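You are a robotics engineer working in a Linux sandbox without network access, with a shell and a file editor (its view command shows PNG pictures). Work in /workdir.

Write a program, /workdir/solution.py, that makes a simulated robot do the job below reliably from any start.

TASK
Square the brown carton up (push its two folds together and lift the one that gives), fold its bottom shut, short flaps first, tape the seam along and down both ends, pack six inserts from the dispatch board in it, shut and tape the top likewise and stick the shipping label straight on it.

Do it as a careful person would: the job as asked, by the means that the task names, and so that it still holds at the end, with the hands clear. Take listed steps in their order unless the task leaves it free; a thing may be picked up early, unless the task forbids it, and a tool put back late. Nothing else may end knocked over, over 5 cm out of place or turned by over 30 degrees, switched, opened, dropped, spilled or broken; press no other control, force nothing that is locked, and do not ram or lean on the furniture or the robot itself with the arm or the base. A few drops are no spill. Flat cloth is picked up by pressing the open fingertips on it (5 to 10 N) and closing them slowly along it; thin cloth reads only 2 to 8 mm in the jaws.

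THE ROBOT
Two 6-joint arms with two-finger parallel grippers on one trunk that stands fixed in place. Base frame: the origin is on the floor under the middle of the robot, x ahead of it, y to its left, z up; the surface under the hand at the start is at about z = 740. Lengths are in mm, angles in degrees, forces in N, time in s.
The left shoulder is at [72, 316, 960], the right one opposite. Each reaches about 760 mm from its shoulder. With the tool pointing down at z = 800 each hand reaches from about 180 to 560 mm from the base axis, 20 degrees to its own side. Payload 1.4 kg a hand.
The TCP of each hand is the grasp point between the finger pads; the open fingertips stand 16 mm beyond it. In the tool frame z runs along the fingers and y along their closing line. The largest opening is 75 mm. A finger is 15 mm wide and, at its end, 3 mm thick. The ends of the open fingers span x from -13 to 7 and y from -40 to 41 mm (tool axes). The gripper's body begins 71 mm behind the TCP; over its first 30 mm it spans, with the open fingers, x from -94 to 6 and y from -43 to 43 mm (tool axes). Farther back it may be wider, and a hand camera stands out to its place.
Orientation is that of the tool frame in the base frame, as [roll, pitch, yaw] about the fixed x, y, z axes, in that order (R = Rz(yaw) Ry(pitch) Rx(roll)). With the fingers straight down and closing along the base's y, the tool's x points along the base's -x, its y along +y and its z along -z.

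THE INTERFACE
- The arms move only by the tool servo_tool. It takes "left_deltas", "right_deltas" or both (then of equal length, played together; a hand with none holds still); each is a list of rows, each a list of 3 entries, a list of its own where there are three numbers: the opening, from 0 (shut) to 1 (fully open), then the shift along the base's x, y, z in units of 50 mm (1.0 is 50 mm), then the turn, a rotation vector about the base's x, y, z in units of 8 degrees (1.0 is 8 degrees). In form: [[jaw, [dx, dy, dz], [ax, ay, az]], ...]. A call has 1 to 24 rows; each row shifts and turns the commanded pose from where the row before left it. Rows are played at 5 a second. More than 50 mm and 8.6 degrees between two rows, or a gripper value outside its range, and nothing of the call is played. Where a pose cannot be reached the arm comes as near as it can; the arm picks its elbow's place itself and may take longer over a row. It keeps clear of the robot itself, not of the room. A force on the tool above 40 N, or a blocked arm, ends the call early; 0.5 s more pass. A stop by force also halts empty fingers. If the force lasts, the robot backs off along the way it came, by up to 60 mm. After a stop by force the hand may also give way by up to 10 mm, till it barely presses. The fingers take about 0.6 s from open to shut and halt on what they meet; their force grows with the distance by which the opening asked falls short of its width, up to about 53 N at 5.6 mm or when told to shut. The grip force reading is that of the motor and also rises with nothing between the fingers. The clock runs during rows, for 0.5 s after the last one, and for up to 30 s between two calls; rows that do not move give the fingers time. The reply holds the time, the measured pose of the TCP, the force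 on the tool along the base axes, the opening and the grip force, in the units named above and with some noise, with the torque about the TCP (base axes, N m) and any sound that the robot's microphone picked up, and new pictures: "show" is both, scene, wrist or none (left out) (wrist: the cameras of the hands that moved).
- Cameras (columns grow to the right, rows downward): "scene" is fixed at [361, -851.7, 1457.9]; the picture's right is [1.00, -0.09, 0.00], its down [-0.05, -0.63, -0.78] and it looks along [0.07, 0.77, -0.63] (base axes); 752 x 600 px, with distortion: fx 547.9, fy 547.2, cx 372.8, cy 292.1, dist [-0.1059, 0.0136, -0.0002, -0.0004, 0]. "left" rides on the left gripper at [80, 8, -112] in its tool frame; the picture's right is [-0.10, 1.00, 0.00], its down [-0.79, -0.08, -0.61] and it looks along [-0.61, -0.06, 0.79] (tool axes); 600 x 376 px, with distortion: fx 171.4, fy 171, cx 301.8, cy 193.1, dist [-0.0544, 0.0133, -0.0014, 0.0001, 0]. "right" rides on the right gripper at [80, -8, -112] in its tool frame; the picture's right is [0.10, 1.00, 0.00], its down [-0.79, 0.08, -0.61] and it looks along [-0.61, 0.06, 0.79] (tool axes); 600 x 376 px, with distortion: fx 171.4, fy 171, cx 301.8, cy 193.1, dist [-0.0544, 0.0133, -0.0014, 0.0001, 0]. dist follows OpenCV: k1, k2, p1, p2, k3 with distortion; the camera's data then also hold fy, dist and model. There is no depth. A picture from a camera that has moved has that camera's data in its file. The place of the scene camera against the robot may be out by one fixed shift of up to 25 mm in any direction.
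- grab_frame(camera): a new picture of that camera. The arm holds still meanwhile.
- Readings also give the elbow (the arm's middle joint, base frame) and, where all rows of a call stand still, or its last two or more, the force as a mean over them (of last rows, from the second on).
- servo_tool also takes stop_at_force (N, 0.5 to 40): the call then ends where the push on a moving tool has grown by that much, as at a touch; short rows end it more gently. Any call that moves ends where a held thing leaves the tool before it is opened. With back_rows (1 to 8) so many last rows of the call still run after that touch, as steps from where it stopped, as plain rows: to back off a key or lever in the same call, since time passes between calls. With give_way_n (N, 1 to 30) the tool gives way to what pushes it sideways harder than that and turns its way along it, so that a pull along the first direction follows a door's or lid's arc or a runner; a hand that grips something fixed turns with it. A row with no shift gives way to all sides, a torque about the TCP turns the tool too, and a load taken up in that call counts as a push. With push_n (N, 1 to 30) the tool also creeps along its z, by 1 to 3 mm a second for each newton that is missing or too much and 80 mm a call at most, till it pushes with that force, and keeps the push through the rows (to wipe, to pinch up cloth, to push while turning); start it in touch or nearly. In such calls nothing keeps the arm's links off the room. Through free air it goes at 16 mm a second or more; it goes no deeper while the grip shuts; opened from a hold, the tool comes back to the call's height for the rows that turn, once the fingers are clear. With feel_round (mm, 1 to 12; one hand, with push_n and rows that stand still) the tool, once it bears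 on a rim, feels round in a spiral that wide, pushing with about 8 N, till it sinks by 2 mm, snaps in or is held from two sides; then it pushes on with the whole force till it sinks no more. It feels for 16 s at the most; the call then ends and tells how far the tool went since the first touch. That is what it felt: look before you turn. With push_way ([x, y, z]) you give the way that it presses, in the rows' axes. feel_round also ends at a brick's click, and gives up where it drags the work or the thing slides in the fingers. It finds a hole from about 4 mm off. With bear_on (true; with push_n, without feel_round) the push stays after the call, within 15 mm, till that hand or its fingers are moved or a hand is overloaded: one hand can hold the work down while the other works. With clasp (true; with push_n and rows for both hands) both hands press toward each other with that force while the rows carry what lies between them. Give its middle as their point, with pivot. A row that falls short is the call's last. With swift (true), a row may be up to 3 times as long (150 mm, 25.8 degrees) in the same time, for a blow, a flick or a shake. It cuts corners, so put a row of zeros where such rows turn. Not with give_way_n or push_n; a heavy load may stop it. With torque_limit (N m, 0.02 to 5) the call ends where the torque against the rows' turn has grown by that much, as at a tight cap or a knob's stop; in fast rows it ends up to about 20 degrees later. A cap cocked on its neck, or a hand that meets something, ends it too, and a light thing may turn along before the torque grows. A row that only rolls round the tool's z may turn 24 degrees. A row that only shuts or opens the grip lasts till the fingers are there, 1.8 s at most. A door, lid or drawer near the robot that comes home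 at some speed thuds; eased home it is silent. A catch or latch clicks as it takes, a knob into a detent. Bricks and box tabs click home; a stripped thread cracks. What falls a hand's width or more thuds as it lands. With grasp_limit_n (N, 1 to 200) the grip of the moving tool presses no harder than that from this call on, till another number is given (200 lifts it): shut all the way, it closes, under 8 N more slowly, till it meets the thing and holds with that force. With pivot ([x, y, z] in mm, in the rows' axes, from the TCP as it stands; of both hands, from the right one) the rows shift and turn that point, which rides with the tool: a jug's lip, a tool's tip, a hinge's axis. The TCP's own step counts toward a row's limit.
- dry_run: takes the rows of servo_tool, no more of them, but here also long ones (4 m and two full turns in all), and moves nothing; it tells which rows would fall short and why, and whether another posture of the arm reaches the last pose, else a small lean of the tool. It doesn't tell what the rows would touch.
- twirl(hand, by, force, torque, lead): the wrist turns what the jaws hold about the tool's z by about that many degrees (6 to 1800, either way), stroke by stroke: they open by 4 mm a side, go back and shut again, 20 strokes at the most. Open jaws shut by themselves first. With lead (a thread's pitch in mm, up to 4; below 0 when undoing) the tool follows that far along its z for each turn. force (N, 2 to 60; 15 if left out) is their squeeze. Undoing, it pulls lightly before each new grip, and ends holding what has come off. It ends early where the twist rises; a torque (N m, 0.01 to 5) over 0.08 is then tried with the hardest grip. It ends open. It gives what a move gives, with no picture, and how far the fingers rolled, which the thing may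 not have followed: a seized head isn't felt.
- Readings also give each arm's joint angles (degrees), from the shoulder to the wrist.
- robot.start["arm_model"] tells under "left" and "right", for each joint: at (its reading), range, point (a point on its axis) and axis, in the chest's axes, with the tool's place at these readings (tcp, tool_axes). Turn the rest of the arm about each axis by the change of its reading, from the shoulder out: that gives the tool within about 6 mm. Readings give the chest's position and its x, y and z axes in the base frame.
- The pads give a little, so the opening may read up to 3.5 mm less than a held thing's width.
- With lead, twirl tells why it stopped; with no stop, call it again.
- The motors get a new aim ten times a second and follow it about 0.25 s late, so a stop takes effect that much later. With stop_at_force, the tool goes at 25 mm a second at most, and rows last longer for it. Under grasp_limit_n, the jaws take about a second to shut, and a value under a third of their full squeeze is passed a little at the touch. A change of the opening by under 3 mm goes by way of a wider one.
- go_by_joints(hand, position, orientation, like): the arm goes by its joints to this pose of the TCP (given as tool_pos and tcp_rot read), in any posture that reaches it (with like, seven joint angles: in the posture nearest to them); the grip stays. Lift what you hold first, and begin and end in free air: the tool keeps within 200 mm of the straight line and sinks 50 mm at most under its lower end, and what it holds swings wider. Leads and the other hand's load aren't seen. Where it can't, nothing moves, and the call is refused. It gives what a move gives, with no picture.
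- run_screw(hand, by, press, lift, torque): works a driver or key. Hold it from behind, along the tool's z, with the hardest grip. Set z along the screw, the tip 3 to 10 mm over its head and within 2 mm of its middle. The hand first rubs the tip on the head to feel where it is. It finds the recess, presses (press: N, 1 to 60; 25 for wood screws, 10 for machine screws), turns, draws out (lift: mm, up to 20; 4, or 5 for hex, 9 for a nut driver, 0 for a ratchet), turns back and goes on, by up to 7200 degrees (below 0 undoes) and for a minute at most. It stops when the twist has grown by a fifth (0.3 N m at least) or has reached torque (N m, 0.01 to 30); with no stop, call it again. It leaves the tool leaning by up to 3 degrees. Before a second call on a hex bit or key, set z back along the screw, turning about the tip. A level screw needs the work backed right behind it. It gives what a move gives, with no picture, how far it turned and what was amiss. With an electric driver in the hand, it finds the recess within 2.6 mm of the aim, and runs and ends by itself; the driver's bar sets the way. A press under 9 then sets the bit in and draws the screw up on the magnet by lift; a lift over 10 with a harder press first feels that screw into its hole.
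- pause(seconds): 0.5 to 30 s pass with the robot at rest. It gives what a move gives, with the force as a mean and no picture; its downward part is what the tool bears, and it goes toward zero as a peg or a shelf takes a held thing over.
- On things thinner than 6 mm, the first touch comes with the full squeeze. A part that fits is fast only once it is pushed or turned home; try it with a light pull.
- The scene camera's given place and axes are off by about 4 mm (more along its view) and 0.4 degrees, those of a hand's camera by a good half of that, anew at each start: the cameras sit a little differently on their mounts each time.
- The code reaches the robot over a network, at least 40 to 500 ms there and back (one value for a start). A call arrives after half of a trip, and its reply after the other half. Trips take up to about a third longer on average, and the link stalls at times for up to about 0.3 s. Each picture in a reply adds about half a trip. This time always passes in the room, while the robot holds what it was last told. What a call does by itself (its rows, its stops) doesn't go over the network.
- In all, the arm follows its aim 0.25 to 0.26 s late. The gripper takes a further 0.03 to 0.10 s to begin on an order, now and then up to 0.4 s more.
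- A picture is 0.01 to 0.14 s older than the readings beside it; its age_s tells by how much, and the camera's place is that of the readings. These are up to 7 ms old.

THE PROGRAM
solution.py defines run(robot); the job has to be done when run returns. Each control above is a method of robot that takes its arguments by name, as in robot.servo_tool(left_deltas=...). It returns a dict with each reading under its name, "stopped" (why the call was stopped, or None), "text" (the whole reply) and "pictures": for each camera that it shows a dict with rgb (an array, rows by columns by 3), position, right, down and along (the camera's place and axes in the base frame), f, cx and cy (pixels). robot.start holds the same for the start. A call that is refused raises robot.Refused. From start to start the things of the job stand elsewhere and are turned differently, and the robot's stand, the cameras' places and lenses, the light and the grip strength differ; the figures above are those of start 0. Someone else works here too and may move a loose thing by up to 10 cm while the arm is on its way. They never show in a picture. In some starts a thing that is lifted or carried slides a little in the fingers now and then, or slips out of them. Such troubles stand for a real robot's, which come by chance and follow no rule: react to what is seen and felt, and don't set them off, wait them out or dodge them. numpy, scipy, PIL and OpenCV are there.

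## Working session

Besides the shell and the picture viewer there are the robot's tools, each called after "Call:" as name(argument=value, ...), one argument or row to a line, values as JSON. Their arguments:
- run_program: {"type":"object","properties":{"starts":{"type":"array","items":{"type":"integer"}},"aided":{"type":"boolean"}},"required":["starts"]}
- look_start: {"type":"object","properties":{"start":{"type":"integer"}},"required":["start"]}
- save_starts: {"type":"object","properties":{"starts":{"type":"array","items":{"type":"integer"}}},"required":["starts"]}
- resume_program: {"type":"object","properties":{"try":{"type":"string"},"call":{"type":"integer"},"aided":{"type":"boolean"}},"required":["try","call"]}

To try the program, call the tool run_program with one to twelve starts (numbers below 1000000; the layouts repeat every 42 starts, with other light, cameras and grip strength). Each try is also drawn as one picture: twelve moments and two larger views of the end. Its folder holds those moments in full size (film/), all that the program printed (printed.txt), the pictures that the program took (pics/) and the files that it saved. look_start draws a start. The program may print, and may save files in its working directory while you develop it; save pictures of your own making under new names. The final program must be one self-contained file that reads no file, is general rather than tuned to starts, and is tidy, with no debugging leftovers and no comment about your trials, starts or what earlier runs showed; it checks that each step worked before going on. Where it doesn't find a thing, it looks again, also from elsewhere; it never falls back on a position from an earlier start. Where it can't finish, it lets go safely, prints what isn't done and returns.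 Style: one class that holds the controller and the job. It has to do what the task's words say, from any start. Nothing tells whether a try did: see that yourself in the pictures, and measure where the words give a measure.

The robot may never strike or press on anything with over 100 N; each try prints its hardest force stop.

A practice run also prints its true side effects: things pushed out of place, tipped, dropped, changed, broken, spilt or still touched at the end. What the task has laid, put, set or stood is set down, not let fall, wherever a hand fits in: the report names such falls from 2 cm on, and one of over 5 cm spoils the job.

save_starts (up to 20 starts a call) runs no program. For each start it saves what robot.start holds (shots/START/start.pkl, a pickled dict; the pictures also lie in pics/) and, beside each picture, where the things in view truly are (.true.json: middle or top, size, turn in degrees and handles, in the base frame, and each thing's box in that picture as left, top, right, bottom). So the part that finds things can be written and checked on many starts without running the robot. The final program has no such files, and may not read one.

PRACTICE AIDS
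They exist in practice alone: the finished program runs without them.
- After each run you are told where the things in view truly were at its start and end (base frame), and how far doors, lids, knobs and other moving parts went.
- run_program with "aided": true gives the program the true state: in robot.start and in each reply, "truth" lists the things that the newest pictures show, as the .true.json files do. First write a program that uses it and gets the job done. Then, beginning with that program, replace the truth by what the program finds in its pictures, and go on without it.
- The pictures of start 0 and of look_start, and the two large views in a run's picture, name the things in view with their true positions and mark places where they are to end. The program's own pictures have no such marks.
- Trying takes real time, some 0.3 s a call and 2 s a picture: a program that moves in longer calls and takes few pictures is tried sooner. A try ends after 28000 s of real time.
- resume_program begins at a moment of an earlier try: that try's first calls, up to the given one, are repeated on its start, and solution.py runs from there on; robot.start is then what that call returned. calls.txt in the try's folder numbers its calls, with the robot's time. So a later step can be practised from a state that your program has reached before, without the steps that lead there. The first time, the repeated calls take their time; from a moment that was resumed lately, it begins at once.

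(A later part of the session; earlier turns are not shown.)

```bash
cd /workdir; cat dev/src/10_geo.py dev/src/15_shapes.py
```

```text
def unit(v):
    v = np.asarray(v, float)
    return v / (np.linalg.norm(v, axis=-1, keepdims=True) + 1e-12)


def stack(*parts):
    return np.stack(np.broadcast_arrays(*parts), -1).astype(float)


def dot(a, b):
    return (a * b).sum(-1)


def sin(angle):
    return np.sin(np.radians(angle))


def cos(angle):
    return np.cos(np.radians(angle))


def heading(v):
    return np.degrees(np.arctan2(v[..., 1], v[..., 0]))


def wrap(angle, period=360):
    return (angle + period / 2) % period - period / 2


def pose(axes=np.eye(3), place=(0, 0, 0)):
    out = np.zeros(np.broadcast_shapes(np.shape(axes)[:-2], np.shape(place)[:-1]) + (4, 4))
    out[..., :3, :3], out[..., :3, 3], out[..., 3, 3] = axes, place, 1
    return out


def shift(x=0, y=0, z=0):
    return pose(place=stack(x, y, z))


def turn(axis, angle=1.0):
    """The pose turned by the rotation vector axis * angle."""
    vector = np.asarray(axis, float) * np.asarray(angle, float)[..., None]
    axes = Rotation.from_rotvec(vector.reshape(-1, 3), degrees=True).as_matrix()
    return pose(axes.reshape(vector.shape + (3,)))


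def aligned(z, x):
    """The pose with this z axis, and its x axis as near to x as can be."""
    z = unit(z)
    y = unit(np.cross(z, x))
    return pose(stack(np.cross(y, z), y, z))


def put(frame, points):
    return rotate(frame, points) + frame[..., :3, 3]


def rotate(frame, vectors):
    return (frame[..., :3, :3] @ np.asarray(vectors, float)[..., None])[..., 0]


def placed(frame, point, place):
    """The frame, shifted so that this point of it comes to the place."""
    return pose(place=place - put(frame, point)) @ frame


def inverse(frame):
    return np.linalg.inv(frame)


def twist(a, b):
    """Shift and rotation vector that lead from pose a to pose b."""
    axes = b[..., :3, :3] @ np.swapaxes(a[..., :3, :3], -1, -2)
    vector = Rotation.from_matrix(axes.reshape(-1, 3, 3)).as_rotvec(degrees=True)
    return b[..., :3, 3] - a[..., :3, 3], vector.reshape(axes.shape[:-1])


def blend(a, b, share, pivot=(0, 0, 0)):
    share = np.asarray(share, float)
    place = put(a, pivot) + share[..., None] * (put(b, pivot) - put(a, pivot))
    return placed(turn(twist(a, b)[1], share) @ a, pivot, place)


def box_distance(points, box):
    """Signed distance from a box, which is its frame and its half sizes."""
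    frame, half = box
    over = np.abs((points - frame[:3, 3]) @ frame[:3, :3]) - half
    return np.linalg.norm(np.maximum(over, 0), axis=-1) + np.minimum(over.max(-1), 0)


def box(frame, low, high):
    return frame @ pose(place=np.add(low, high) / 2), np.subtract(high, low) / 2


def chain(hand, joints):
    """The tool's pose, and the places of shoulder, elbow, forearm's crook and end, and wrist motor."""
    base, lift, elbow, pitch, swing, roll = np.moveaxis(np.asarray(joints, float), -1, 0)
    out = stack(cos(base), -hand * sin(base), 0)
    across = np.cross(Z, out)

    def along(rise):
        return cos(rise)[..., None] * out + sin(rise)[..., None] * Z

    a = np.array([60, 300 * hand, 960]) + SHOULDER * out
    b = a + UPPER_ARM * along(90 - lift)
    c = b + FOREARM * along(90 - lift - elbow + ELBOW_BEND)
    link, under = along(90 - lift - elbow - pitch), along(-lift - elbow - pitch)
    z = sin(swing)[..., None] * link - hand * cos(swing)[..., None] * across
    x = cos(roll)[..., None] * under - hand * sin(roll)[..., None] * np.cross(z, under)
    wrist = c + WRIST_LINK * link
    return placed(aligned(z, x), WRIST, wrist), (a, b, c - 245 * along(90 - lift - elbow), c, wrist - 66 * under)


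def nominal_mount(hand):
    return shift(79.6, 8 * hand, -112.3) @ aligned((-0.6093, -0.0595 * hand, 0.7907),
                                                   (-0.0975 * hand, 0.9952, 0))


def forward(hand, joints):
    return chain(hand, joints)[0]


def solve(hand, tool):
    """Joint angles for a pose. Beyond the arm's length the elbow's angle leaves its range."""
    wrist = put(tool, WRIST) - [60, 300 * hand, 960]
    out = unit(wrist * [1, 1, 0])
    across = np.cross(Z, out)
    x, z = tool[..., :3, 0], tool[..., :3, 2]
    link = unit(z - across * dot(z, across)[..., None])
    end = wrist - WRIST_LINK * link - SHOULDER * out
    span = np.linalg.norm(end, axis=-1)
    bend = (span ** 2 - UPPER_ARM ** 2 - FOREARM ** 2) / (2 * UPPER_ARM * FOREARM)
    bend = np.degrees(np.arccos(np.clip(bend, -1, 1)))
    rise = heading(stack(dot(end, out), end[..., 2])) + heading(
        stack(UPPER_ARM + FOREARM * cos(bend), FOREARM * sin(bend)))
    elbow = bend + ELBOW_BEND - np.maximum(span - UPPER_ARM - FOREARM, 0) / 3
    pitch = wrap(rise - bend - ELBOW_BEND - heading(stack(dot(link, out), link[..., 2])))
    swing = heading(stack(-hand * dot(z, across), dot(z, link)))
    under = np.cross(across, link)
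    roll = heading(stack(dot(under, x), -hand * dot(np.cross(under, x), z)))
    return stack(-hand * heading(out), 90 - rise, elbow, pitch, swing, roll)


def eased(hand, tool, pivot=TIP):
    """The pose, leant outward about a point of the tool as far as the wrist's range calls for."""
    for _ in range(6):
        joints = solve(hand, tool)
        axis = stack(-hand * sin(joints[..., 0]), -cos(joints[..., 0]), 0)
        lean = 0.6 * np.maximum(np.maximum(joints[..., 3] - 76, 2 * (38 - joints[..., 2])).clip(None, 20), 0)
        tool = placed(turn(axis, lean) @ tool, pivot, put(tool, pivot))
    return tool


def jacobian(hand, joints, point):
    """Shift of a point of the tool per degree of each joint, a row for each."""
    joints = np.asarray(joints)[..., None, :]
    return (put(forward(hand, joints + 0.01 * np.eye(6)), point)
            - put(forward(hand, joints), point)) / 0.01


def lean_for(hand, joints, point, force):
    """How far the joints' aims must lead for this point of the tool to exert the force."""
    torque = dot(jacobian(hand, joints, point), np.asarray(force, float)[..., None, :])
    return np.degrees(np.degrees(torque) / 1000 / STIFFNESS) * (1 + FLEX)


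# The things of the job, each as a list of boxes. Values start with x, y and yaw, and may come in rows.

def level(values, height=0.0):
    values = np.asarray(values, float)
    return shift(values[..., 0], values[..., 1], height) @ turn(Z, values[..., 2])


def block(length, width, low, high):
    return lambda values: [box(level(values), (-length / 2, -width / 2, low), (length / 2, width / 2, high))]


def leaflet_shape(values):
    return [box(level(values, TABLE + 2) @ turn(Y, -60), (0, -210, -1), (297, 210, 1))]


def gun_parts(frame):
    """Handle, roll, hub and roller."""
    return [box(frame, (-153.5, -29.5, -16), (-33, -7.5, 16)), box(frame, (-19, -47, -24), (91, 63, 24)),
            box(frame, (-2, -30, 24), (74, 46, 25)), box(frame, (128.5, -62.5, -25), (153.5, -37.5, 25))]


def gun_shape(values):
    return gun_parts(level(values, GUN_HEIGHT))


def carton_frame(values, posture):
    """The carton's middle, with x along its long walls and z toward the end that is worked on."""
    tip, rise, side = POSTURES[posture]
    return level(values, TABLE + rise + side * sin(np.asarray(values)[..., 3])) @ turn(tip)


def carton_parts(values, posture):
    """Walls, flaps of the worked end and flaps of the other end, each in the order +y, +x, -y, -x.

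    The values go on with the angle between the walls and the eight flaps' angles.
    """
    values = np.asarray(values, float)
    frame, skew = carton_frame(values, posture), values[..., 3]
    long_wall = shift(85 * cos(skew), 85 * sin(skew) + 2)
    short_wall = shift(120) @ turn(Z, skew - 180) @ shift(0, 2)
    walls = [(frame @ turn(Z, about) @ wall, half) for about in (0, 180)
             for wall, half in ((long_wall, np.array([120, 1.8, 51])), (short_wall, np.array([85, 1.8, 47])))]
    flaps = [box(wall @ turn(Y, 180 * end) @ shift(z=half[2]) @ turn(X, values[..., 4 + 4 * end + i]),
                 (FLAP_NOTCH[i % 2] - half[0], -1.8, 0), (half[0] - FLAP_NOTCH[i % 2], 1.8, FLAP))
             for end in (0, 1) for i, (wall, half) in enumerate(walls)]
    return walls + flaps


def balance(parts):
    """The centre of gravity of boxes of one material."""
    return np.average([frame[:3, 3] for frame, _ in parts], 0, [half.prod() for _, half in parts])


SHAPES = {"table edge": block(1, 1000, TABLE - 2, TABLE), "leaflet": leaflet_shape,
          "taping board": block(270, 330, TABLE, BOARD_TOP), "gun": gun_shape,
          "label": block(76, 114, LABEL_TOP - 1, LABEL_TOP),
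          "dispatch board": block(180, 320, TABLE, BOARD_TOP)}


def sideways(hand, lean, pitch):
    """A hand that points ahead and down by pitch, leans out to its side and has its camera outermost."""
    return turn(Y, pitch) @ aligned(stack(cos(lean), -hand * sin(lean), 0), hand * Y)


def outline(half):
    """Short strokes along a box's edges, as their two ends. A square box stands for a drum."""
    if half[0] == half[1]:
        angles = np.arange(0, 360, 400 / half[0])[:, None] + np.degrees([[[0]], [[1 / half[0]]]])
        return stack(half[0] * cos(angles), half[0] * sin(angles), [-half[2], half[2]]).reshape(2, -1, 3)
    strokes = []
    for axis, a, b in itertools.product(range(3), (-1, 1), (-1, 1)):
        along = np.linspace(-half[axis], half[axis], 2 + int(half[axis] / 5))[1:-1] + [[0], [1]]
        strokes.append(np.roll(stack(along, a * half[axis - 2], b * half[axis - 1]), axis, -1))
    return np.concatenate(strokes, 1)


def hidden(points, eye, parts):
    """Which points lie behind any of these boxes."""
    out = np.zeros(len(points), bool)
    for frame, half in parts:
        half = np.maximum(half * ([0.8, 0.8, 1] if half[0] == half[1] else 1) - 0.7, 0.01)
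        start = (points - frame[:3, 3]) @ frame[:3, :3]
        way = (eye - points) @ frame[:3, :3] + 1e-9
        a, b = (-half - start) / way, (half - start) / way
        out |= np.minimum(a, b).max(1).clip(0) < np.maximum(a, b).min(1).clip(None, 1)
    return out
```

```bash
cd /workdir; cat dev/src/20_arm.py
```

```text
class CartonJob:
    """The controller of both arms, what it knows of the bench, and the job's steps."""

    def __init__(self, robot):
        self.robot = robot
        self.reading = robot.start
        self.random = np.random.default_rng(0)
        self.offset = {h: np.zeros(6) for h in HANDS}  # true less read joint angles
        self.mount = {h: nominal_mount(h) for h in HANDS}
        self.point = {h: TIP for h in HANDS}  # the point of the tool that works
        self.load = {h: None for h in HANDS}  # weight, its place and the balls of a held thing
        self.held, self.taken = {}, {}  # the frame of a held thing in the tool's, and its name
        self.jaw = {h: min(1.0, self.reading[NAME[h] + "_opening"] / 75) for h in HANDS}
        self.things = {"table": [box(pose(), (150, -1000, 600), (1200, 1000, TABLE))]}
        self.keep_off(0)
        self.failures = 0  # how often the present step has gone wrong
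        self.known = {}  # the values of each thing's shape
        self.posture = "lying"
        self.rivals = []  # other postures and values that the last move may have left the carton in
        self.home = None  # where the tape gun belongs
        self.packed = []
        self.insert_hold = self.label_hold = None  # the chosen ways to hold these
        self.rips = 0  # how often tape was heard to come off the roll
        self.command, self.goal, self.force, self.way, self.trim = {}, {}, {}, {}, {}
        self.start_from_readings()

    # ---------------------------------------------------------------- driving the arms

    def call(self, name, **arguments):
        reply = getattr(self.robot, name)(**arguments)
        self.reading = {**self.reading, **reply}
        self.rips += "rip" in reply["text"].partition("heard:")[2].partition("\n")[0]
        return reply

    def read_pose(self, hand):
        angles = self.reading[NAME[hand] + "_tcp_rot"]
        return pose(Rotation.from_euler("xyz", angles, degrees=True).as_matrix(),
                    self.reading[NAME[hand] + "_tool_pos"])

    def joints(self, hand, read=None):
        """The true joint angles, as well as they are known."""
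        read = solve(hand, self.read_pose(hand) if read is None else read)
        return read + self.offset[hand] + FLEX * (read - solve(hand, self.command[hand]))

    def tool(self, hand):
        return forward(hand, self.joints(hand))

    def wanted(self, hand):
        return forward(hand, self.goal[hand])

    def error(self, hand):
        """From the working point to where it should be."""
        return put(self.wanted(hand), self.point[hand]) - put(self.tool(hand), self.point[hand])

    def opening(self, hand):
        return self.reading[NAME[hand] + "_opening"]

    def start_from_readings(self):
        """The robot holds its measured poses at the start and after a stop."""
        for hand in HANDS:
            self.command[hand] = self.read_pose(hand)
            self.goal[hand] = self.joints(hand)
            self.force[hand], self.way[hand], self.trim[hand] = np.zeros(3), np.zeros(6), np.zeros(6)

    def recover(self):
        """After rows that were not played, makes the measured poses the commanded ones."""
        self.start_from_readings()
        for hand, tool in self.command.items():
            with contextlib.suppress(self.robot.Refused):
                self.call("go_by_joints", hand=NAME[hand], position=tool[:3, 3].tolist(),
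                          orientation=Rotation.from_matrix(tool[:3, :3]).as_euler("xyz", degrees=True).tolist())

    def send(self, aims, jaws, again=0):
        """Plays rows of motor angles and jaw openings, split as the robot needs them.

        Hands that are meant to press may take up their work again so many times after a stop.
        """
        rows, sources, count = {h: [] for h in aims}, [], len(next(iter(aims.values())))
        for i in range(count):
            ends = {h: forward(h, np.clip(aims[h][i], LOW, HIGH)) for h in aims}
            steps = {h: twist(self.command[h], ends[h]) for h in aims}
            parts = 1 + int(max(max(np.linalg.norm(d) / 49, np.linalg.norm(r) / 8.5)
                                for d, r in steps.values()))
            sources += parts * [i]
            for hand, (d, r) in steps.items():
                self.command[hand], self.jaw[hand] = ends[hand], float(jaws[hand][i])
                rows[hand] += parts * [[self.jaw[hand], (d / 50 / parts).tolist(),
                                        (r / 8 / parts).tolist()]]
        for first in range(0, len(sources), 24):
            self.call("servo_tool", **{NAME[h] + "_deltas": rows[h][first:first + 24] for h in rows})
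            row = re.search(r"row (\d+).*(blocked|limit)", self.reading["stopped"] or "")
            if row and again:
                rest = range(sources[min(first + int(row[1]), len(sources)) - 1], count)
                aims = {h: [aims[h][i] if h in aims else solve(h, self.command[h]) for i in rest] for h in HANDS}
                self.command = {h: self.read_pose(h) for h in HANDS}
                return self.send(aims, {h: [self.jaw[h]] * len(rest) for h in HANDS}, again - 1)
            if self.reading["stopped"]:
                self.start_from_readings()
                raise RuntimeError(f"the arm was stopped: {self.reading['stopped']}")
            if "approached as far as" in self.reading["text"]:
                self.recover()
                self.keep_off(self.caution + 10)
                raise RuntimeError("the arm fell short of its way")

    def follow(self, paths, forces=None, jaws=None, rest=True):
        """Follows rows of true joint angles, leading them for friction, weight and force."""
        aims, openings = {}, {}
        for hand, path in paths.items():
            force = (forces or {}).get(hand, np.zeros((len(path), 3)))
            aim = path - self.offset[hand] + self.trim[hand]
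            aim += lean_for(hand, path, self.point[hand], force)
            if self.load[hand]:
                aim += lean_for(hand, path, self.load[hand][1], self.load[hand][0] * Z)
            lead = []
            for joints in path:
                self.way[hand] = np.clip(self.way[hand] + 4 * (joints - self.goal[hand]), -1, 1)
                self.goal[hand] = joints
                lead.append(FRICTION * self.way[hand])
            self.force[hand] = force[-1]
            aims[hand] = aim + lead
            if rest:
                aims[hand] = np.vstack([aims[hand], aims[hand][-1], aim[-1] + 0.5 * lead[-1]])
            jaw = (jaws or {}).get(hand, self.jaw[hand])
            openings[hand] = np.interp(range(len(aims[hand])), (-1, len(path) - 1),
                                       (self.jaw[hand], jaw))
        self.send(aims, openings, 2 * any(np.any(force) for force in (forces or {}).values()))

    def move(self, poses, forces=None, jaws=None, step=25, rest=True):
        """Moves the hands together in straight lines through their poses.

        Each hand exerts its force (one, or one for each pose) with its working point.
        """
        poses = {h: np.reshape(p, (-1, 4, 4)) for h, p in poses.items()}
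        keys = {h: np.concatenate([[self.wanted(h)], poses[h]]) for h in poses}
        loads = {h: np.vstack([self.force[h], np.broadcast_to(
            (forces or {}).get(h, 0.0), (len(poses[h]), 3))]) for h in poses}
        paths, pushes = {h: [] for h in poses}, {h: [] for h in poses}
        for i in range(len(next(iter(poses.values())))):
            rows = 1 + int(max(max(
                np.linalg.norm(np.diff(put(keys[h][i:i + 2], self.point[h]), axis=0)) / step,
                np.linalg.norm(twist(*keys[h][i:i + 2])[1]) / min(6.5, step / 3),
                np.linalg.norm(loads[h][i + 1] - loads[h][i]) / 2.5) for h in poses))
            share = np.arange(1, rows + 1) / rows
            for h in poses:
                paths[h].extend(solve(h, blend(*keys[h][i:i + 2], share, self.point[h])))
                pushes[h].extend(loads[h][i] + share[:, None] * (loads[h][i + 1] - loads[h][i]))
        for hand in poses:
            if self.slack(hand, np.array(paths[hand])).min() < -4:
                raise RuntimeError(f"the {NAME[hand]} hand cannot reach its work")
        self.follow({h: np.array(paths[h]) for h in poses},
                    {h: np.array(pushes[h]) for h in poses}, jaws, rest)

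    def settle(self, *hands, within=2.5):
        """In free air: works the remaining error of the joints off."""
        for _ in range(3):
            hands = [h for h in hands if np.linalg.norm(self.error(h)) > within]
            if not hands:
                return
            for hand in hands:
                miss = self.goal[hand] - self.joints(hand)
                short = miss * self.way[hand] > 0
                self.trim[hand] = np.clip(self.trim[hand] + np.where(
                    short | (abs(miss) > FRICTION), 0.8 * miss, 0), -4, 4)
                self.way[hand] = np.where(abs(miss) > 0.2, np.sign(miss), 0)
            self.follow({h: self.goal[h][None] for h in hands})

    def track(self, ways, axes, force, most, free=(1, 1, 1)):
        """Follows rows of poses and learns the force that this takes, along the free ones of these axes."""
        learnt = {h: np.array(force, float) for h in ways}
        for i in range(len(next(iter(ways.values())))):
            self.move({h: ways[h][i] for h in ways},
                      {h: rotate(axes[h][i], learnt[h]) for h in ways}, step=14, rest=False)
            for hand in ways:
                arm, along = (hand, self.goal[hand], self.point[hand]), axes[hand][i, :3, :3].T
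                give = lean_for(*arm, along) @ jacobian(*arm) @ along.T + np.eye(3)
                learnt[hand] += 0.7 * np.linalg.solve(give, along @ self.error(hand) * free) * free
                learnt[hand] *= np.where(free, most / max(most, np.linalg.norm(learnt[hand] * free)), 1)

    def grip(self, hand, jaw):
        """Sets the jaws and waits for them."""
        self.send({hand: np.tile(solve(hand, self.command[hand]), (3, 1))}, {hand: [jaw] * 3})

    # ---------------------------------------------------------------- keeping clear

    def keep_off(self, caution):
        """Sets how much extra room the arms leave to the trunk and to each other."""
        self.caution = caution
        self.things["robot"] = [box(pose(), (-100, -400, 812), (168 + caution, 400, 895 + caution))]

    def slack(self, hand, joints):
        """Degrees left to the nearest end of a joint's range."""
        read = joints - self.offset[hand]
        return np.minimum(read - LOW, HIGH - read).min(-1)

    def balls(self, hand, joints, jaw=None, fingers=0, laden=True):
        """Centres and radii of the balls that cover an arm, less so many from each finger's end."""
        tool, (shoulder, elbow, crook, end, motor) = chain(hand, joints)
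        finger = FINGER[fingers:] + [0, 37.5 * (self.jaw[hand] if jaw is None else jaw), 0, 0]
        held = self.load[hand][2] if self.load[hand] and laden else np.zeros((0, 4))
        local = np.vstack([finger, finger * [1, -1, 1, 1], PALM, held])
        links = [shoulder + t * (elbow - shoulder) for t in (0.4, 0.7, 1)]
        links += [crook + t * (end - crook) for t in (0.2, 0.4, 0.6, 0.8, 1)] + [motor]
        centres = local[:, :3] @ np.swapaxes(tool[..., :3, :3], -1, -2) + tool[..., None, :3, 3]
        return (np.concatenate([centres, np.stack(links, -2)], -2),
                np.r_[local[:, 3], 45, 50, 64, 52, 40, 36, 36, 42, 40])

    def room(self, hand, joints, jaw=None, fingers=0, ignore=(), parts=()):
        """Distance between an arm and these boxes, or else the things on the bench."""
        centres, radii = self.balls(hand, joints, jaw, fingers, laden=not fingers)
        parts = parts or [part for name, boxes in self.things.items() if name not in ignore for part in boxes]
        return np.min([(box_distance(centres, part) - radii).min(-1) for part in parts], 0)

    def apart(self, hand, joints, others):
        """Distance between an arm and the other one."""
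        (a, ra), (b, rb) = self.balls(hand, joints), self.balls(-hand, others)
        squares = (dot(a, a)[..., None] + dot(b, b)[..., None, :]
                   - 2 * a @ np.swapaxes(b, -1, -2))
        return (np.sqrt(np.maximum(squares, 0)) - ra[:, None] - rb).min((-1, -2)) - self.caution / 2

    def clearance(self, hand, joints):
        return np.minimum(self.room(hand, joints), self.apart(hand, joints, self.goal[-hand]) - 10)

    def route(self, hand, target, margin):
        """Corners of a free way in joint space to the target, or None."""
        lever = np.array([8.0, 7, 6, 4.5, 4, 3])
        ends = np.array([self.goal[hand], target])
        tight = self.clearance(hand, ends) - 2

        def free(a, b):
            path = np.linspace(a, b, 3 + int(np.linalg.norm((b - a) * lever) / 18))
            away = np.linalg.norm((path[:, None] - ends) * lever, axis=-1)
            return (self.clearance(hand, path) > np.minimum(margin, (tight + 0.1 * away).min(1))).all()

        if free(*ends):
            return ends
        spread = self.random.uniform(0.1, 1, (600, 1)) * [35, 30, 35, 45, 40, 45]
        nodes = self.random.normal(
            ends[0] + self.random.uniform(-0.3, 1.3, (600, 1)).clip(0, 1) * (ends[1] - ends[0]), spread)
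        nodes = nodes[(self.slack(hand, nodes) > 2) & (self.clearance(hand, nodes) > margin + 5)]
        nodes = np.vstack([ends, nodes[:160]])
        cost = np.linalg.norm((nodes[:, None] - nodes) * lever, axis=-1) + 80
        proven = set()
        for _ in range(700):
            before = dijkstra(cost, indices=1, return_predecessors=True)[1]
            way = [0]
            while way[-1] > 1 or len(way) == 1:
                way.append(before[way[-1]])
            if way[-1] < 0:
                break
            for a, b in itertools.pairwise(way):
                if (a, b) not in proven and not free(nodes[a], nodes[b]):
                    cost[a, b] = cost[b, a] = np.inf
                    break
                proven.add((a, b))
            else:
                return nodes[way]
        return None

    def travel(self, hand, target, jaw=None):
        """Goes to a pose by a way that touches nothing."""
        joints = solve(hand, target)
        if self.slack(hand, joints) < -2:
            raise RuntimeError(f"the {NAME[hand]} hand cannot reach its work")
        for margin in (30, 18, 10):
            corners = self.route(hand, joints, margin)
            if corners is not None:
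                break
        else:
            raise RuntimeError(f"the {NAME[hand]} hand finds no free way")
        path, pace = [], 0.65 if self.load[hand] or margin < 20 else 1
        for a, b in itertools.pairwise(corners):
            tools = forward(hand, np.linspace(a, b, 11))
            d, r = (10 * np.linalg.norm(v, axis=1).max() for v in twist(tools[:-1], tools[1:]))
            share = np.linspace(0, 1, 3 + int(max(d / 38, r / 7) / pace))[1:, None]
            path.extend(a + (b - a) * (share - 0.06 * sin(360 * share)))
        self.trim[hand] *= 0.5
        self.follow({hand: np.array(path)}, jaws=None if jaw is None else {hand: jaw})

    def approach(self, ways, jaws=None):
        """Brings hands to the first poses of their ways. A hand that would be in the way is parked."""
        for turn_number, (hand, way) in enumerate(ways.items()):
            joints = solve(hand, way[:1] if -hand in ways else way)
            if not turn_number and self.apart(hand, joints, self.goal[-hand]).min() < 35:
                self.park(-hand)
            self.travel(hand, way[0], None if self.load[hand] else (jaws or {}).get(hand, 0))
        self.settle(*ways)

    def rating(self, hand, ways, jaw=None, fingers=0, ignore=()):
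        """Rates ways (rows of poses) by reach and room: 1 is ample, 0 is none."""
        joints = solve(hand, ways)
        reach = self.slack(hand, joints).min(-1) / 15
        rating = np.minimum(reach, 1) + 0.02 * np.minimum(reach, 3)
        good = reach > -0.2
        room = self.room(hand, joints[good], jaw, fingers, ignore).min(-1) / 20
        rating[good] += np.minimum(room - np.minimum(reach[good], 1), 0)
        return rating

    def touching(self, hand, ways, jaw, row):
        """Rates ways on which the fingertips move the carton, which they meet in this row."""
        return np.minimum(self.rating(hand, ways, jaw, ignore=("carton",)),
                          self.rating(hand, ways[:, row:row + 1], jaw, fingers=4) + 0.5)

    def best(self, rating, *choices):
        """The best rating among the combinations of the choices, and its combination.

        First choices are liked. After a failure, chance has a say.
        """
        options = np.array(list(itertools.product(*choices)), float)
        ratings = np.concatenate([rating(*part.T[..., None])
                                  for part in np.array_split(options, 1 + len(options) // 200)])
        unusual = (abs(options - options[0]) / (np.ptp(options, axis=0) + 1e-9)).sum(1)
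        best = np.argmax(ratings - 0.15 * unusual + 0.1 * min(self.failures, 2) * self.random.random(len(options)))
        return ratings[best], options[best]

    def choose(self, what, rating, *choices):
        rating, option = self.best(rating, *choices)
        print("   choose", what, option, round(rating, 2))  # DEBUG
        if rating < -0.15:
            raise RuntimeError(f"there is no reach or room to {what}")
        return option
```

```bash
cd /workdir; cat dev/dv.py; cat dev/src/90_run.py dev/src/99_end.py
```

```text
"""development wrapper: logging, checkpoints, truth"""
import os; os.environ["OMP_NUM_THREADS"]=os.environ["OPENBLAS_NUM_THREADS"]="1"
import re,sys,time,pickle,builtins,traceback
import job
from job import *
np.set_printoptions(precision=1,suppress=True,linewidth=170)
_f=None
def print(*a):
    global _f
    if _f is None: _f=open('log.txt','a') if '/runs/' in os.getcwd() else sys.stdout
    builtins.print(*a,file=_f,flush=True)
job.print=print
def slim(v): return {k:x for k,x in v.items() if k!='edges'}
class Fake:
    Refused=KeyError
    def __init__(s,n=0): s.start=pickle.load(open(f'/workdir/shots/{n}/start.pkl','rb')); s.job=None; s.rows=0; s.layout=pickle.load(open('/workdir/dev/layouts.pk','rb'))[n]
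    def __getattr__(s,name):
        def f(**k):
            r=dict(s.start); j=s.job
            if name=='grab_frame': return {k:r[k] for k in('pictures','text','stopped')}
            s.rows+=max([len(v) for n,v in k.items() if n.endswith('deltas')]+[0]); r['t']=s.rows/5
            for h in HANDS:
                M=forward(h,j.goal[h]-j.offset[h]); r[NAME[h]+'_tool_pos']=M[:3,3]; r[NAME[h]+'_tcp_rot']=Rotation.from_matrix(M[:3,:3]).as_euler('xyz',degrees=True); r[NAME[h]+'_opening']=75*j.jaw[h]
            return r
        return f
class Dev(CartonJob):
    def __init__(s,robot):
        s.n=0; s.truth={}; s.t0=time.time(); s.fake=isinstance(robot,Fake); s.fresh=set(); s.inserts_true=[]; s.gauge=np.eye(4); s.verbose=s.watch=False
        if s.fake: robot.job=s
        super().__init__(robot); s.heed(robot.start)
    def joints(s,h,read=None):
        return s.goal[h] if s.fake and h in s.goal else super().joints(h,read)
    def pick(s,hand,name,height,grasp,jaw,widths,*a,**k):
        s.width={hand:np.mean(widths)}; return super().pick(hand,name,height,grasp,jaw,widths,*a,**k)
    def opening(s,h):
        o=super().opening(h)
        return max(o,getattr(s,'width',{}).get(h,2)) if s.fake else o
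    def taped(s,C):
        r=super().taped(C) if not s.fake else np.full(28,s.fake_tape>0)
        return r
    def roll(s,*a):
        r=super().roll(*a)
        if s.fake: s.fake_tape=1; return 3
        return r
    def whiteness(s,*a):
        if s.fake: return s.jaw[RIGHT]
        w=super().whiteness(*a); print('   pale',round(w,2)); return w
    def manage(s,what,step):
        def f():
            try: step()
            except Exception:
                print('FAIL',what,'>'.join(f'{f.name}:{f.lineno}' for f in traceback.extract_tb(sys.exc_info()[2])[1:6]),sys.exc_info()[1]); s.log('at'); s.scene(f'fail{s.n:04}'); raise
        s.save('s%02d'%s.step_no); s.step_no+=1
        return super().manage(what,f)
    def steps(s): return super().steps()[s.step_no:s.last_step]
    step_no=0; last_step=None; last_fit=None
    def tape(s): s.fake_tape=0; super().tape()
    def heed(s,r):
        if r.get('truth'):
            s.fresh={t['name'] for t in r['truth']}
            for t in r['truth']:
                if t['name']!='insert': s.truth[t['name']]=t
            s.inserts_true=[t for t in r['truth'] if t['name']=='insert']
    def call(s,name,**k):
        r=super().call(name,**k); s.n+=1; s.heed(r)
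        x=[l for l in r['text'].split('\n') if l and not l.startswith(('t:','stops so far','left_','right_','chest','left joints','right joints','truth'))]
        if x and not s.fake and name!='grab_frame': print(f'  [{s.n}] !',str(x)[:300])
        return r
    def picture(s,h):
        v=super().picture(h); v['truth']=s.reading.get('truth'); v['n']=s.n; return v
    def check_label(s):
        if not s.fake: super().check_label()
    def tour(s):
        if not s.fake: return super().tour()
        for h in HANDS: s.goal[h]=np.array([-35.0,-15,115,45,90,0]); s.command[h]=forward(h,s.goal[h])
        s.call('pause')
    def calibrate(s,V):
        if not s.fake: super().calibrate(V); print('offsets',s.offset)
    def survey(s,V):
        if s.fake:
            o=s.robot.layout
            for k in('leaflet','taping board','gun','label','dispatch board'): s.note(k,o[k])
            s.note('table edge',o['table']); s.note('carton',np.r_[o['carton'],2.2,np.zeros(8)])
            for k,v in zip(INSERTS,o['inserts']): s.note(k,v)
            return
        super().survey(V)
        T={}; I={}
        for v in V:
            for t in v['truth'] or []:
                T[t['name']]=t
        ks=[(a,b) for a,b in(('dispatch board','dispatch board'),('taping board','taping board'),('shipping label','label'),('blue tape gun','gun')) if a in T]
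        if len(ks)>2:
            A=np.array([T[a]['centre'][:2] for a,b in ks]); B=np.array([s.known[b][:2] for a,b in ks]); a,b=A-A.mean(0),B-B.mean(0)
            s.gauge=placed(turn(Z,np.degrees(np.arctan2((a[:,0]*b[:,1]-a[:,1]*b[:,0]).sum(),(a*b).sum()))),np.r_[A.mean(0),0],np.r_[B.mean(0),0])
            print('gauge',s.gauge[:2,3],round(heading(s.gauge[:3,0]),2),'residual',(B-put(s.gauge,np.c_[A,0*A[:,0]])[:,:2]).ravel())
    def fit(s,shape,views,guess,spread,hiding=()):
        if s.fake: return np.array(guess,float),0.6
        s.last_fit=(views,guess,spread); return super().fit(shape,views,guess,spread,hiding)
    def look(s,name,spread,*a,**k):
        g=s.known[name].copy()
        try: return super().look(name,spread,*a,**k)
        finally:
            if not s.fake and s.last_fit:
                if name=='carton': s.angles()
                pickle.dump(dict(name=name,guess=g,spread=spread,posture=s.posture,views=[slim(v) for v in s.last_fit[0]],got=s.known[name],gauge=s.gauge,things=s.things),open(f'look{s.n:04}.pk','wb')); s.last_fit=None
    def move(s,poses,*a,**k):
        super().move(poses,*a,**k)
        if s.verbose: s.log(sys._getframe(1).f_code.co_name+':'+str(sys._getframe(1).f_lineno),list(poses))
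        if s.watch and not s.fake: s.scene(f'w{s.n:04}')
    def true_roller(s):
        g=s.truth.get('blue tape gun')
        if not s.load[RIGHT] or not g or 'blue tape gun' not in s.fresh or s.load[RIGHT][0]<1: return ''
        k=s.known['carton']; t=s.true_carton(); C=carton_frame(k,s.posture); read=put(inverse(C),put(s.tool(RIGHT),s.point[RIGHT])); want=put(inverse(C),put(s.wanted(RIGHT),s.point[RIGHT]))
        if t is not None: C=carton_frame(np.r_[t[:2],k[2]+wrap(t[3]-k[2],180),90],s.posture)
        C=inverse(C)@s.gauge; c=put(C,g['centre']); v=put(C,g['handles'][0])-c; a=np.arctan2(v[2],v[0])+np.arctan2(18.5,93)
        p=c+[-141*np.cos(a)+50*np.sin(a),-141*v[1]/93,-141*np.sin(a)-50*np.cos(a)]
        return f'want{want.round()} read{read.round()} true{p.round()} a{np.degrees(a):.0f} F{(s.force[RIGHT]@carton_frame(k,s.posture)[:3,:3]).round()} o{s.opening(RIGHT):.0f}'
    def save(s,name):
        if s.fake: return
        s.last_fit=None
        if 'views' in s.__dict__: s.views=[slim(v) for v in s.views]
        pickle.dump({k:v for k,v in s.__dict__.items() if k not in('robot',) and not callable(v)},open(name+'.pkl','wb')); print('== checkpoint',name,'call',s.n,'t',s.reading['t'],'real',round(time.time()-s.t0))
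    def load_(s,run,name):
        d=pickle.load(open(f'/workdir/runs/{run}/{name}.pkl','rb'))
        for k in('t0','reading','fake','verbose','watch'): d.pop(k,0)
        s.__dict__.update(d); s.keep_off(0)
    def log(s,tag,hs=HANDS):
        o=f'[{s.n}] {tag} t={s.reading["t"]:.0f}'
        for h in hs: o+=f' | {NAME[h][0]} p{put(s.tool(h),s.point[h])} e{s.error(h)} F{s.force[h]} o{s.opening(h):.0f}'+(f' q{s.goal[h].round()}' if s.fake else '')
        print(o)
    def scene(s,name=None):
        if s.fake: return
        from PIL import Image
        r=s.call('grab_frame',camera='scene')
        if name: Image.fromarray(r['pictures']['scene']['rgb']).save(name+'_scene.png')
        s.angles()
    def shot(s,name,*hs):
        from PIL import Image
        V=[s.picture(h) for h in hs]
        if s.fake: return V
        for h,v in zip(hs,V): Image.fromarray(v['rgb']).save(f'{name}_{NAME[h]}.png')
        pickle.dump(V,open(name+'.pk','wb')); return V
    def true_carton(s):
        t={k[13:]:v for k,v in s.truth.items() if k in s.fresh and k.startswith('brown carton')}
        for a,b in(('left wall','right wall'),('','back wall')):
            if a in t and b in t:
                l,r=put(s.gauge,np.array([t[a]['centre'],t[b]['centre']],float)); break
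        else: return None
        ax=rotate(s.gauge,np.array(t[b]['axis']))
        return np.r_[(l+r)/2,heading(l-r)+(0 if a else -90) if abs(l-r)[2]<60 else heading(ax)-90]
    def angles(s):
        o=' '.join(f"{k[13:].replace(' bottom flap','B').replace(' top flap','T').replace(' wall','W').replace('front','f').replace('back','b').replace('left','l').replace('right','r')}={v['now']:.0f}" for k,v in sorted(s.truth.items()) if 'now' in v and k in s.fresh and abs(v['now'])>1.5)
        c=s.truth.get('brown carton')
        if s.true_roller(): return print(f'[{s.n}]',s.true_roller(),s.true_carton(),' '.join(x for x in o.split() if x[:2] in('fT','bT','fB','bB') and float(x.split('=')[1])>20))
        print('      true',s.true_carton(),o,'tilt',c and 'brown carton' in s.fresh and c['tilt'])
def guarded(f):
    def run(robot):
        c=Dev(robot)
        try: f(c)
        except Exception:
            print(traceback.format_exc()[-700:]); c.log('died'); c.scene('died'); c.save('died')
    return run

    # ---------------------------------------------------------------- the job

    def find_things(self):
        views = self.tour()
        self.calibrate(views)
        self.survey(views)
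        self.home = self.known["gun"]

    def put_gun_back(self):
        if self.load[RIGHT] and self.load[RIGHT][0]:
            self.lay_gun(self.gun_rest())
        if self.home is not None:
            self.shift_gun(self.home)

    def withdraw(self):
        """Takes the hands off the work. A hand keeps what it carries."""
        for hand in HANDS:
            with contextlib.suppress(RuntimeError, self.robot.Refused):
                tool = self.wanted(hand)
                if self.load[hand] and self.load[hand][0] and self.opening(hand) < 8:
                    self.lose(hand)
                if not self.load[hand] and 1 < self.opening(hand) < 8:
                    self.grip(hand, 0.4)
                back = 0 if self.load[hand] else 25
                if tool[2, 3] < 1000:
                    self.move({hand: [tool, eased(hand, shift(z=50) @ tool @ shift(z=-back))]}, step=15)
        for hand in sorted(HANDS, key=lambda h: -self.tool(h)[2, 3]):
            with contextlib.suppress(RuntimeError, self.robot.Refused):
                self.park(hand)

    def manage(self, what, step):
        """Tries a step up to five times. Tells whether it worked."""
        self.keep_off(0)
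        for self.failures in range(5):
            try:
                step()
                return True
            except (RuntimeError, self.robot.Refused) as trouble:
                print(f"Trying to {what}: {trouble}.")
                self.withdraw()
        return False

    def steps(self):
        return [("find the things on the bench", self.find_things), ("square the carton up", self.square_up),
                ("stand it up", self.stand_up), ("fold its bottom shut", self.fold_shut), ("tape the bottom", self.tape),
                ("turn it over", self.turn_over), ("pack the inserts", self.pack), ("fold its top shut", self.fold_shut),
                ("tape the top", self.tape), ("put the tape gun back", self.put_gun_back),
                ("take the label", self.take_label), ("stick it on", self.stick_label), ("confirm the label", self.check_label)]

    def run(self):
        steps = self.steps()
        while steps and self.manage(*steps[0]):
            print("Done:", steps.pop(0)[0])
        if steps:
            print("Not done:", ", ".join(what for what, _ in steps))
            self.manage("put the tape gun back", self.put_gun_back)
        self.withdraw()


def run(robot):
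    CartonJob(robot).run()
```

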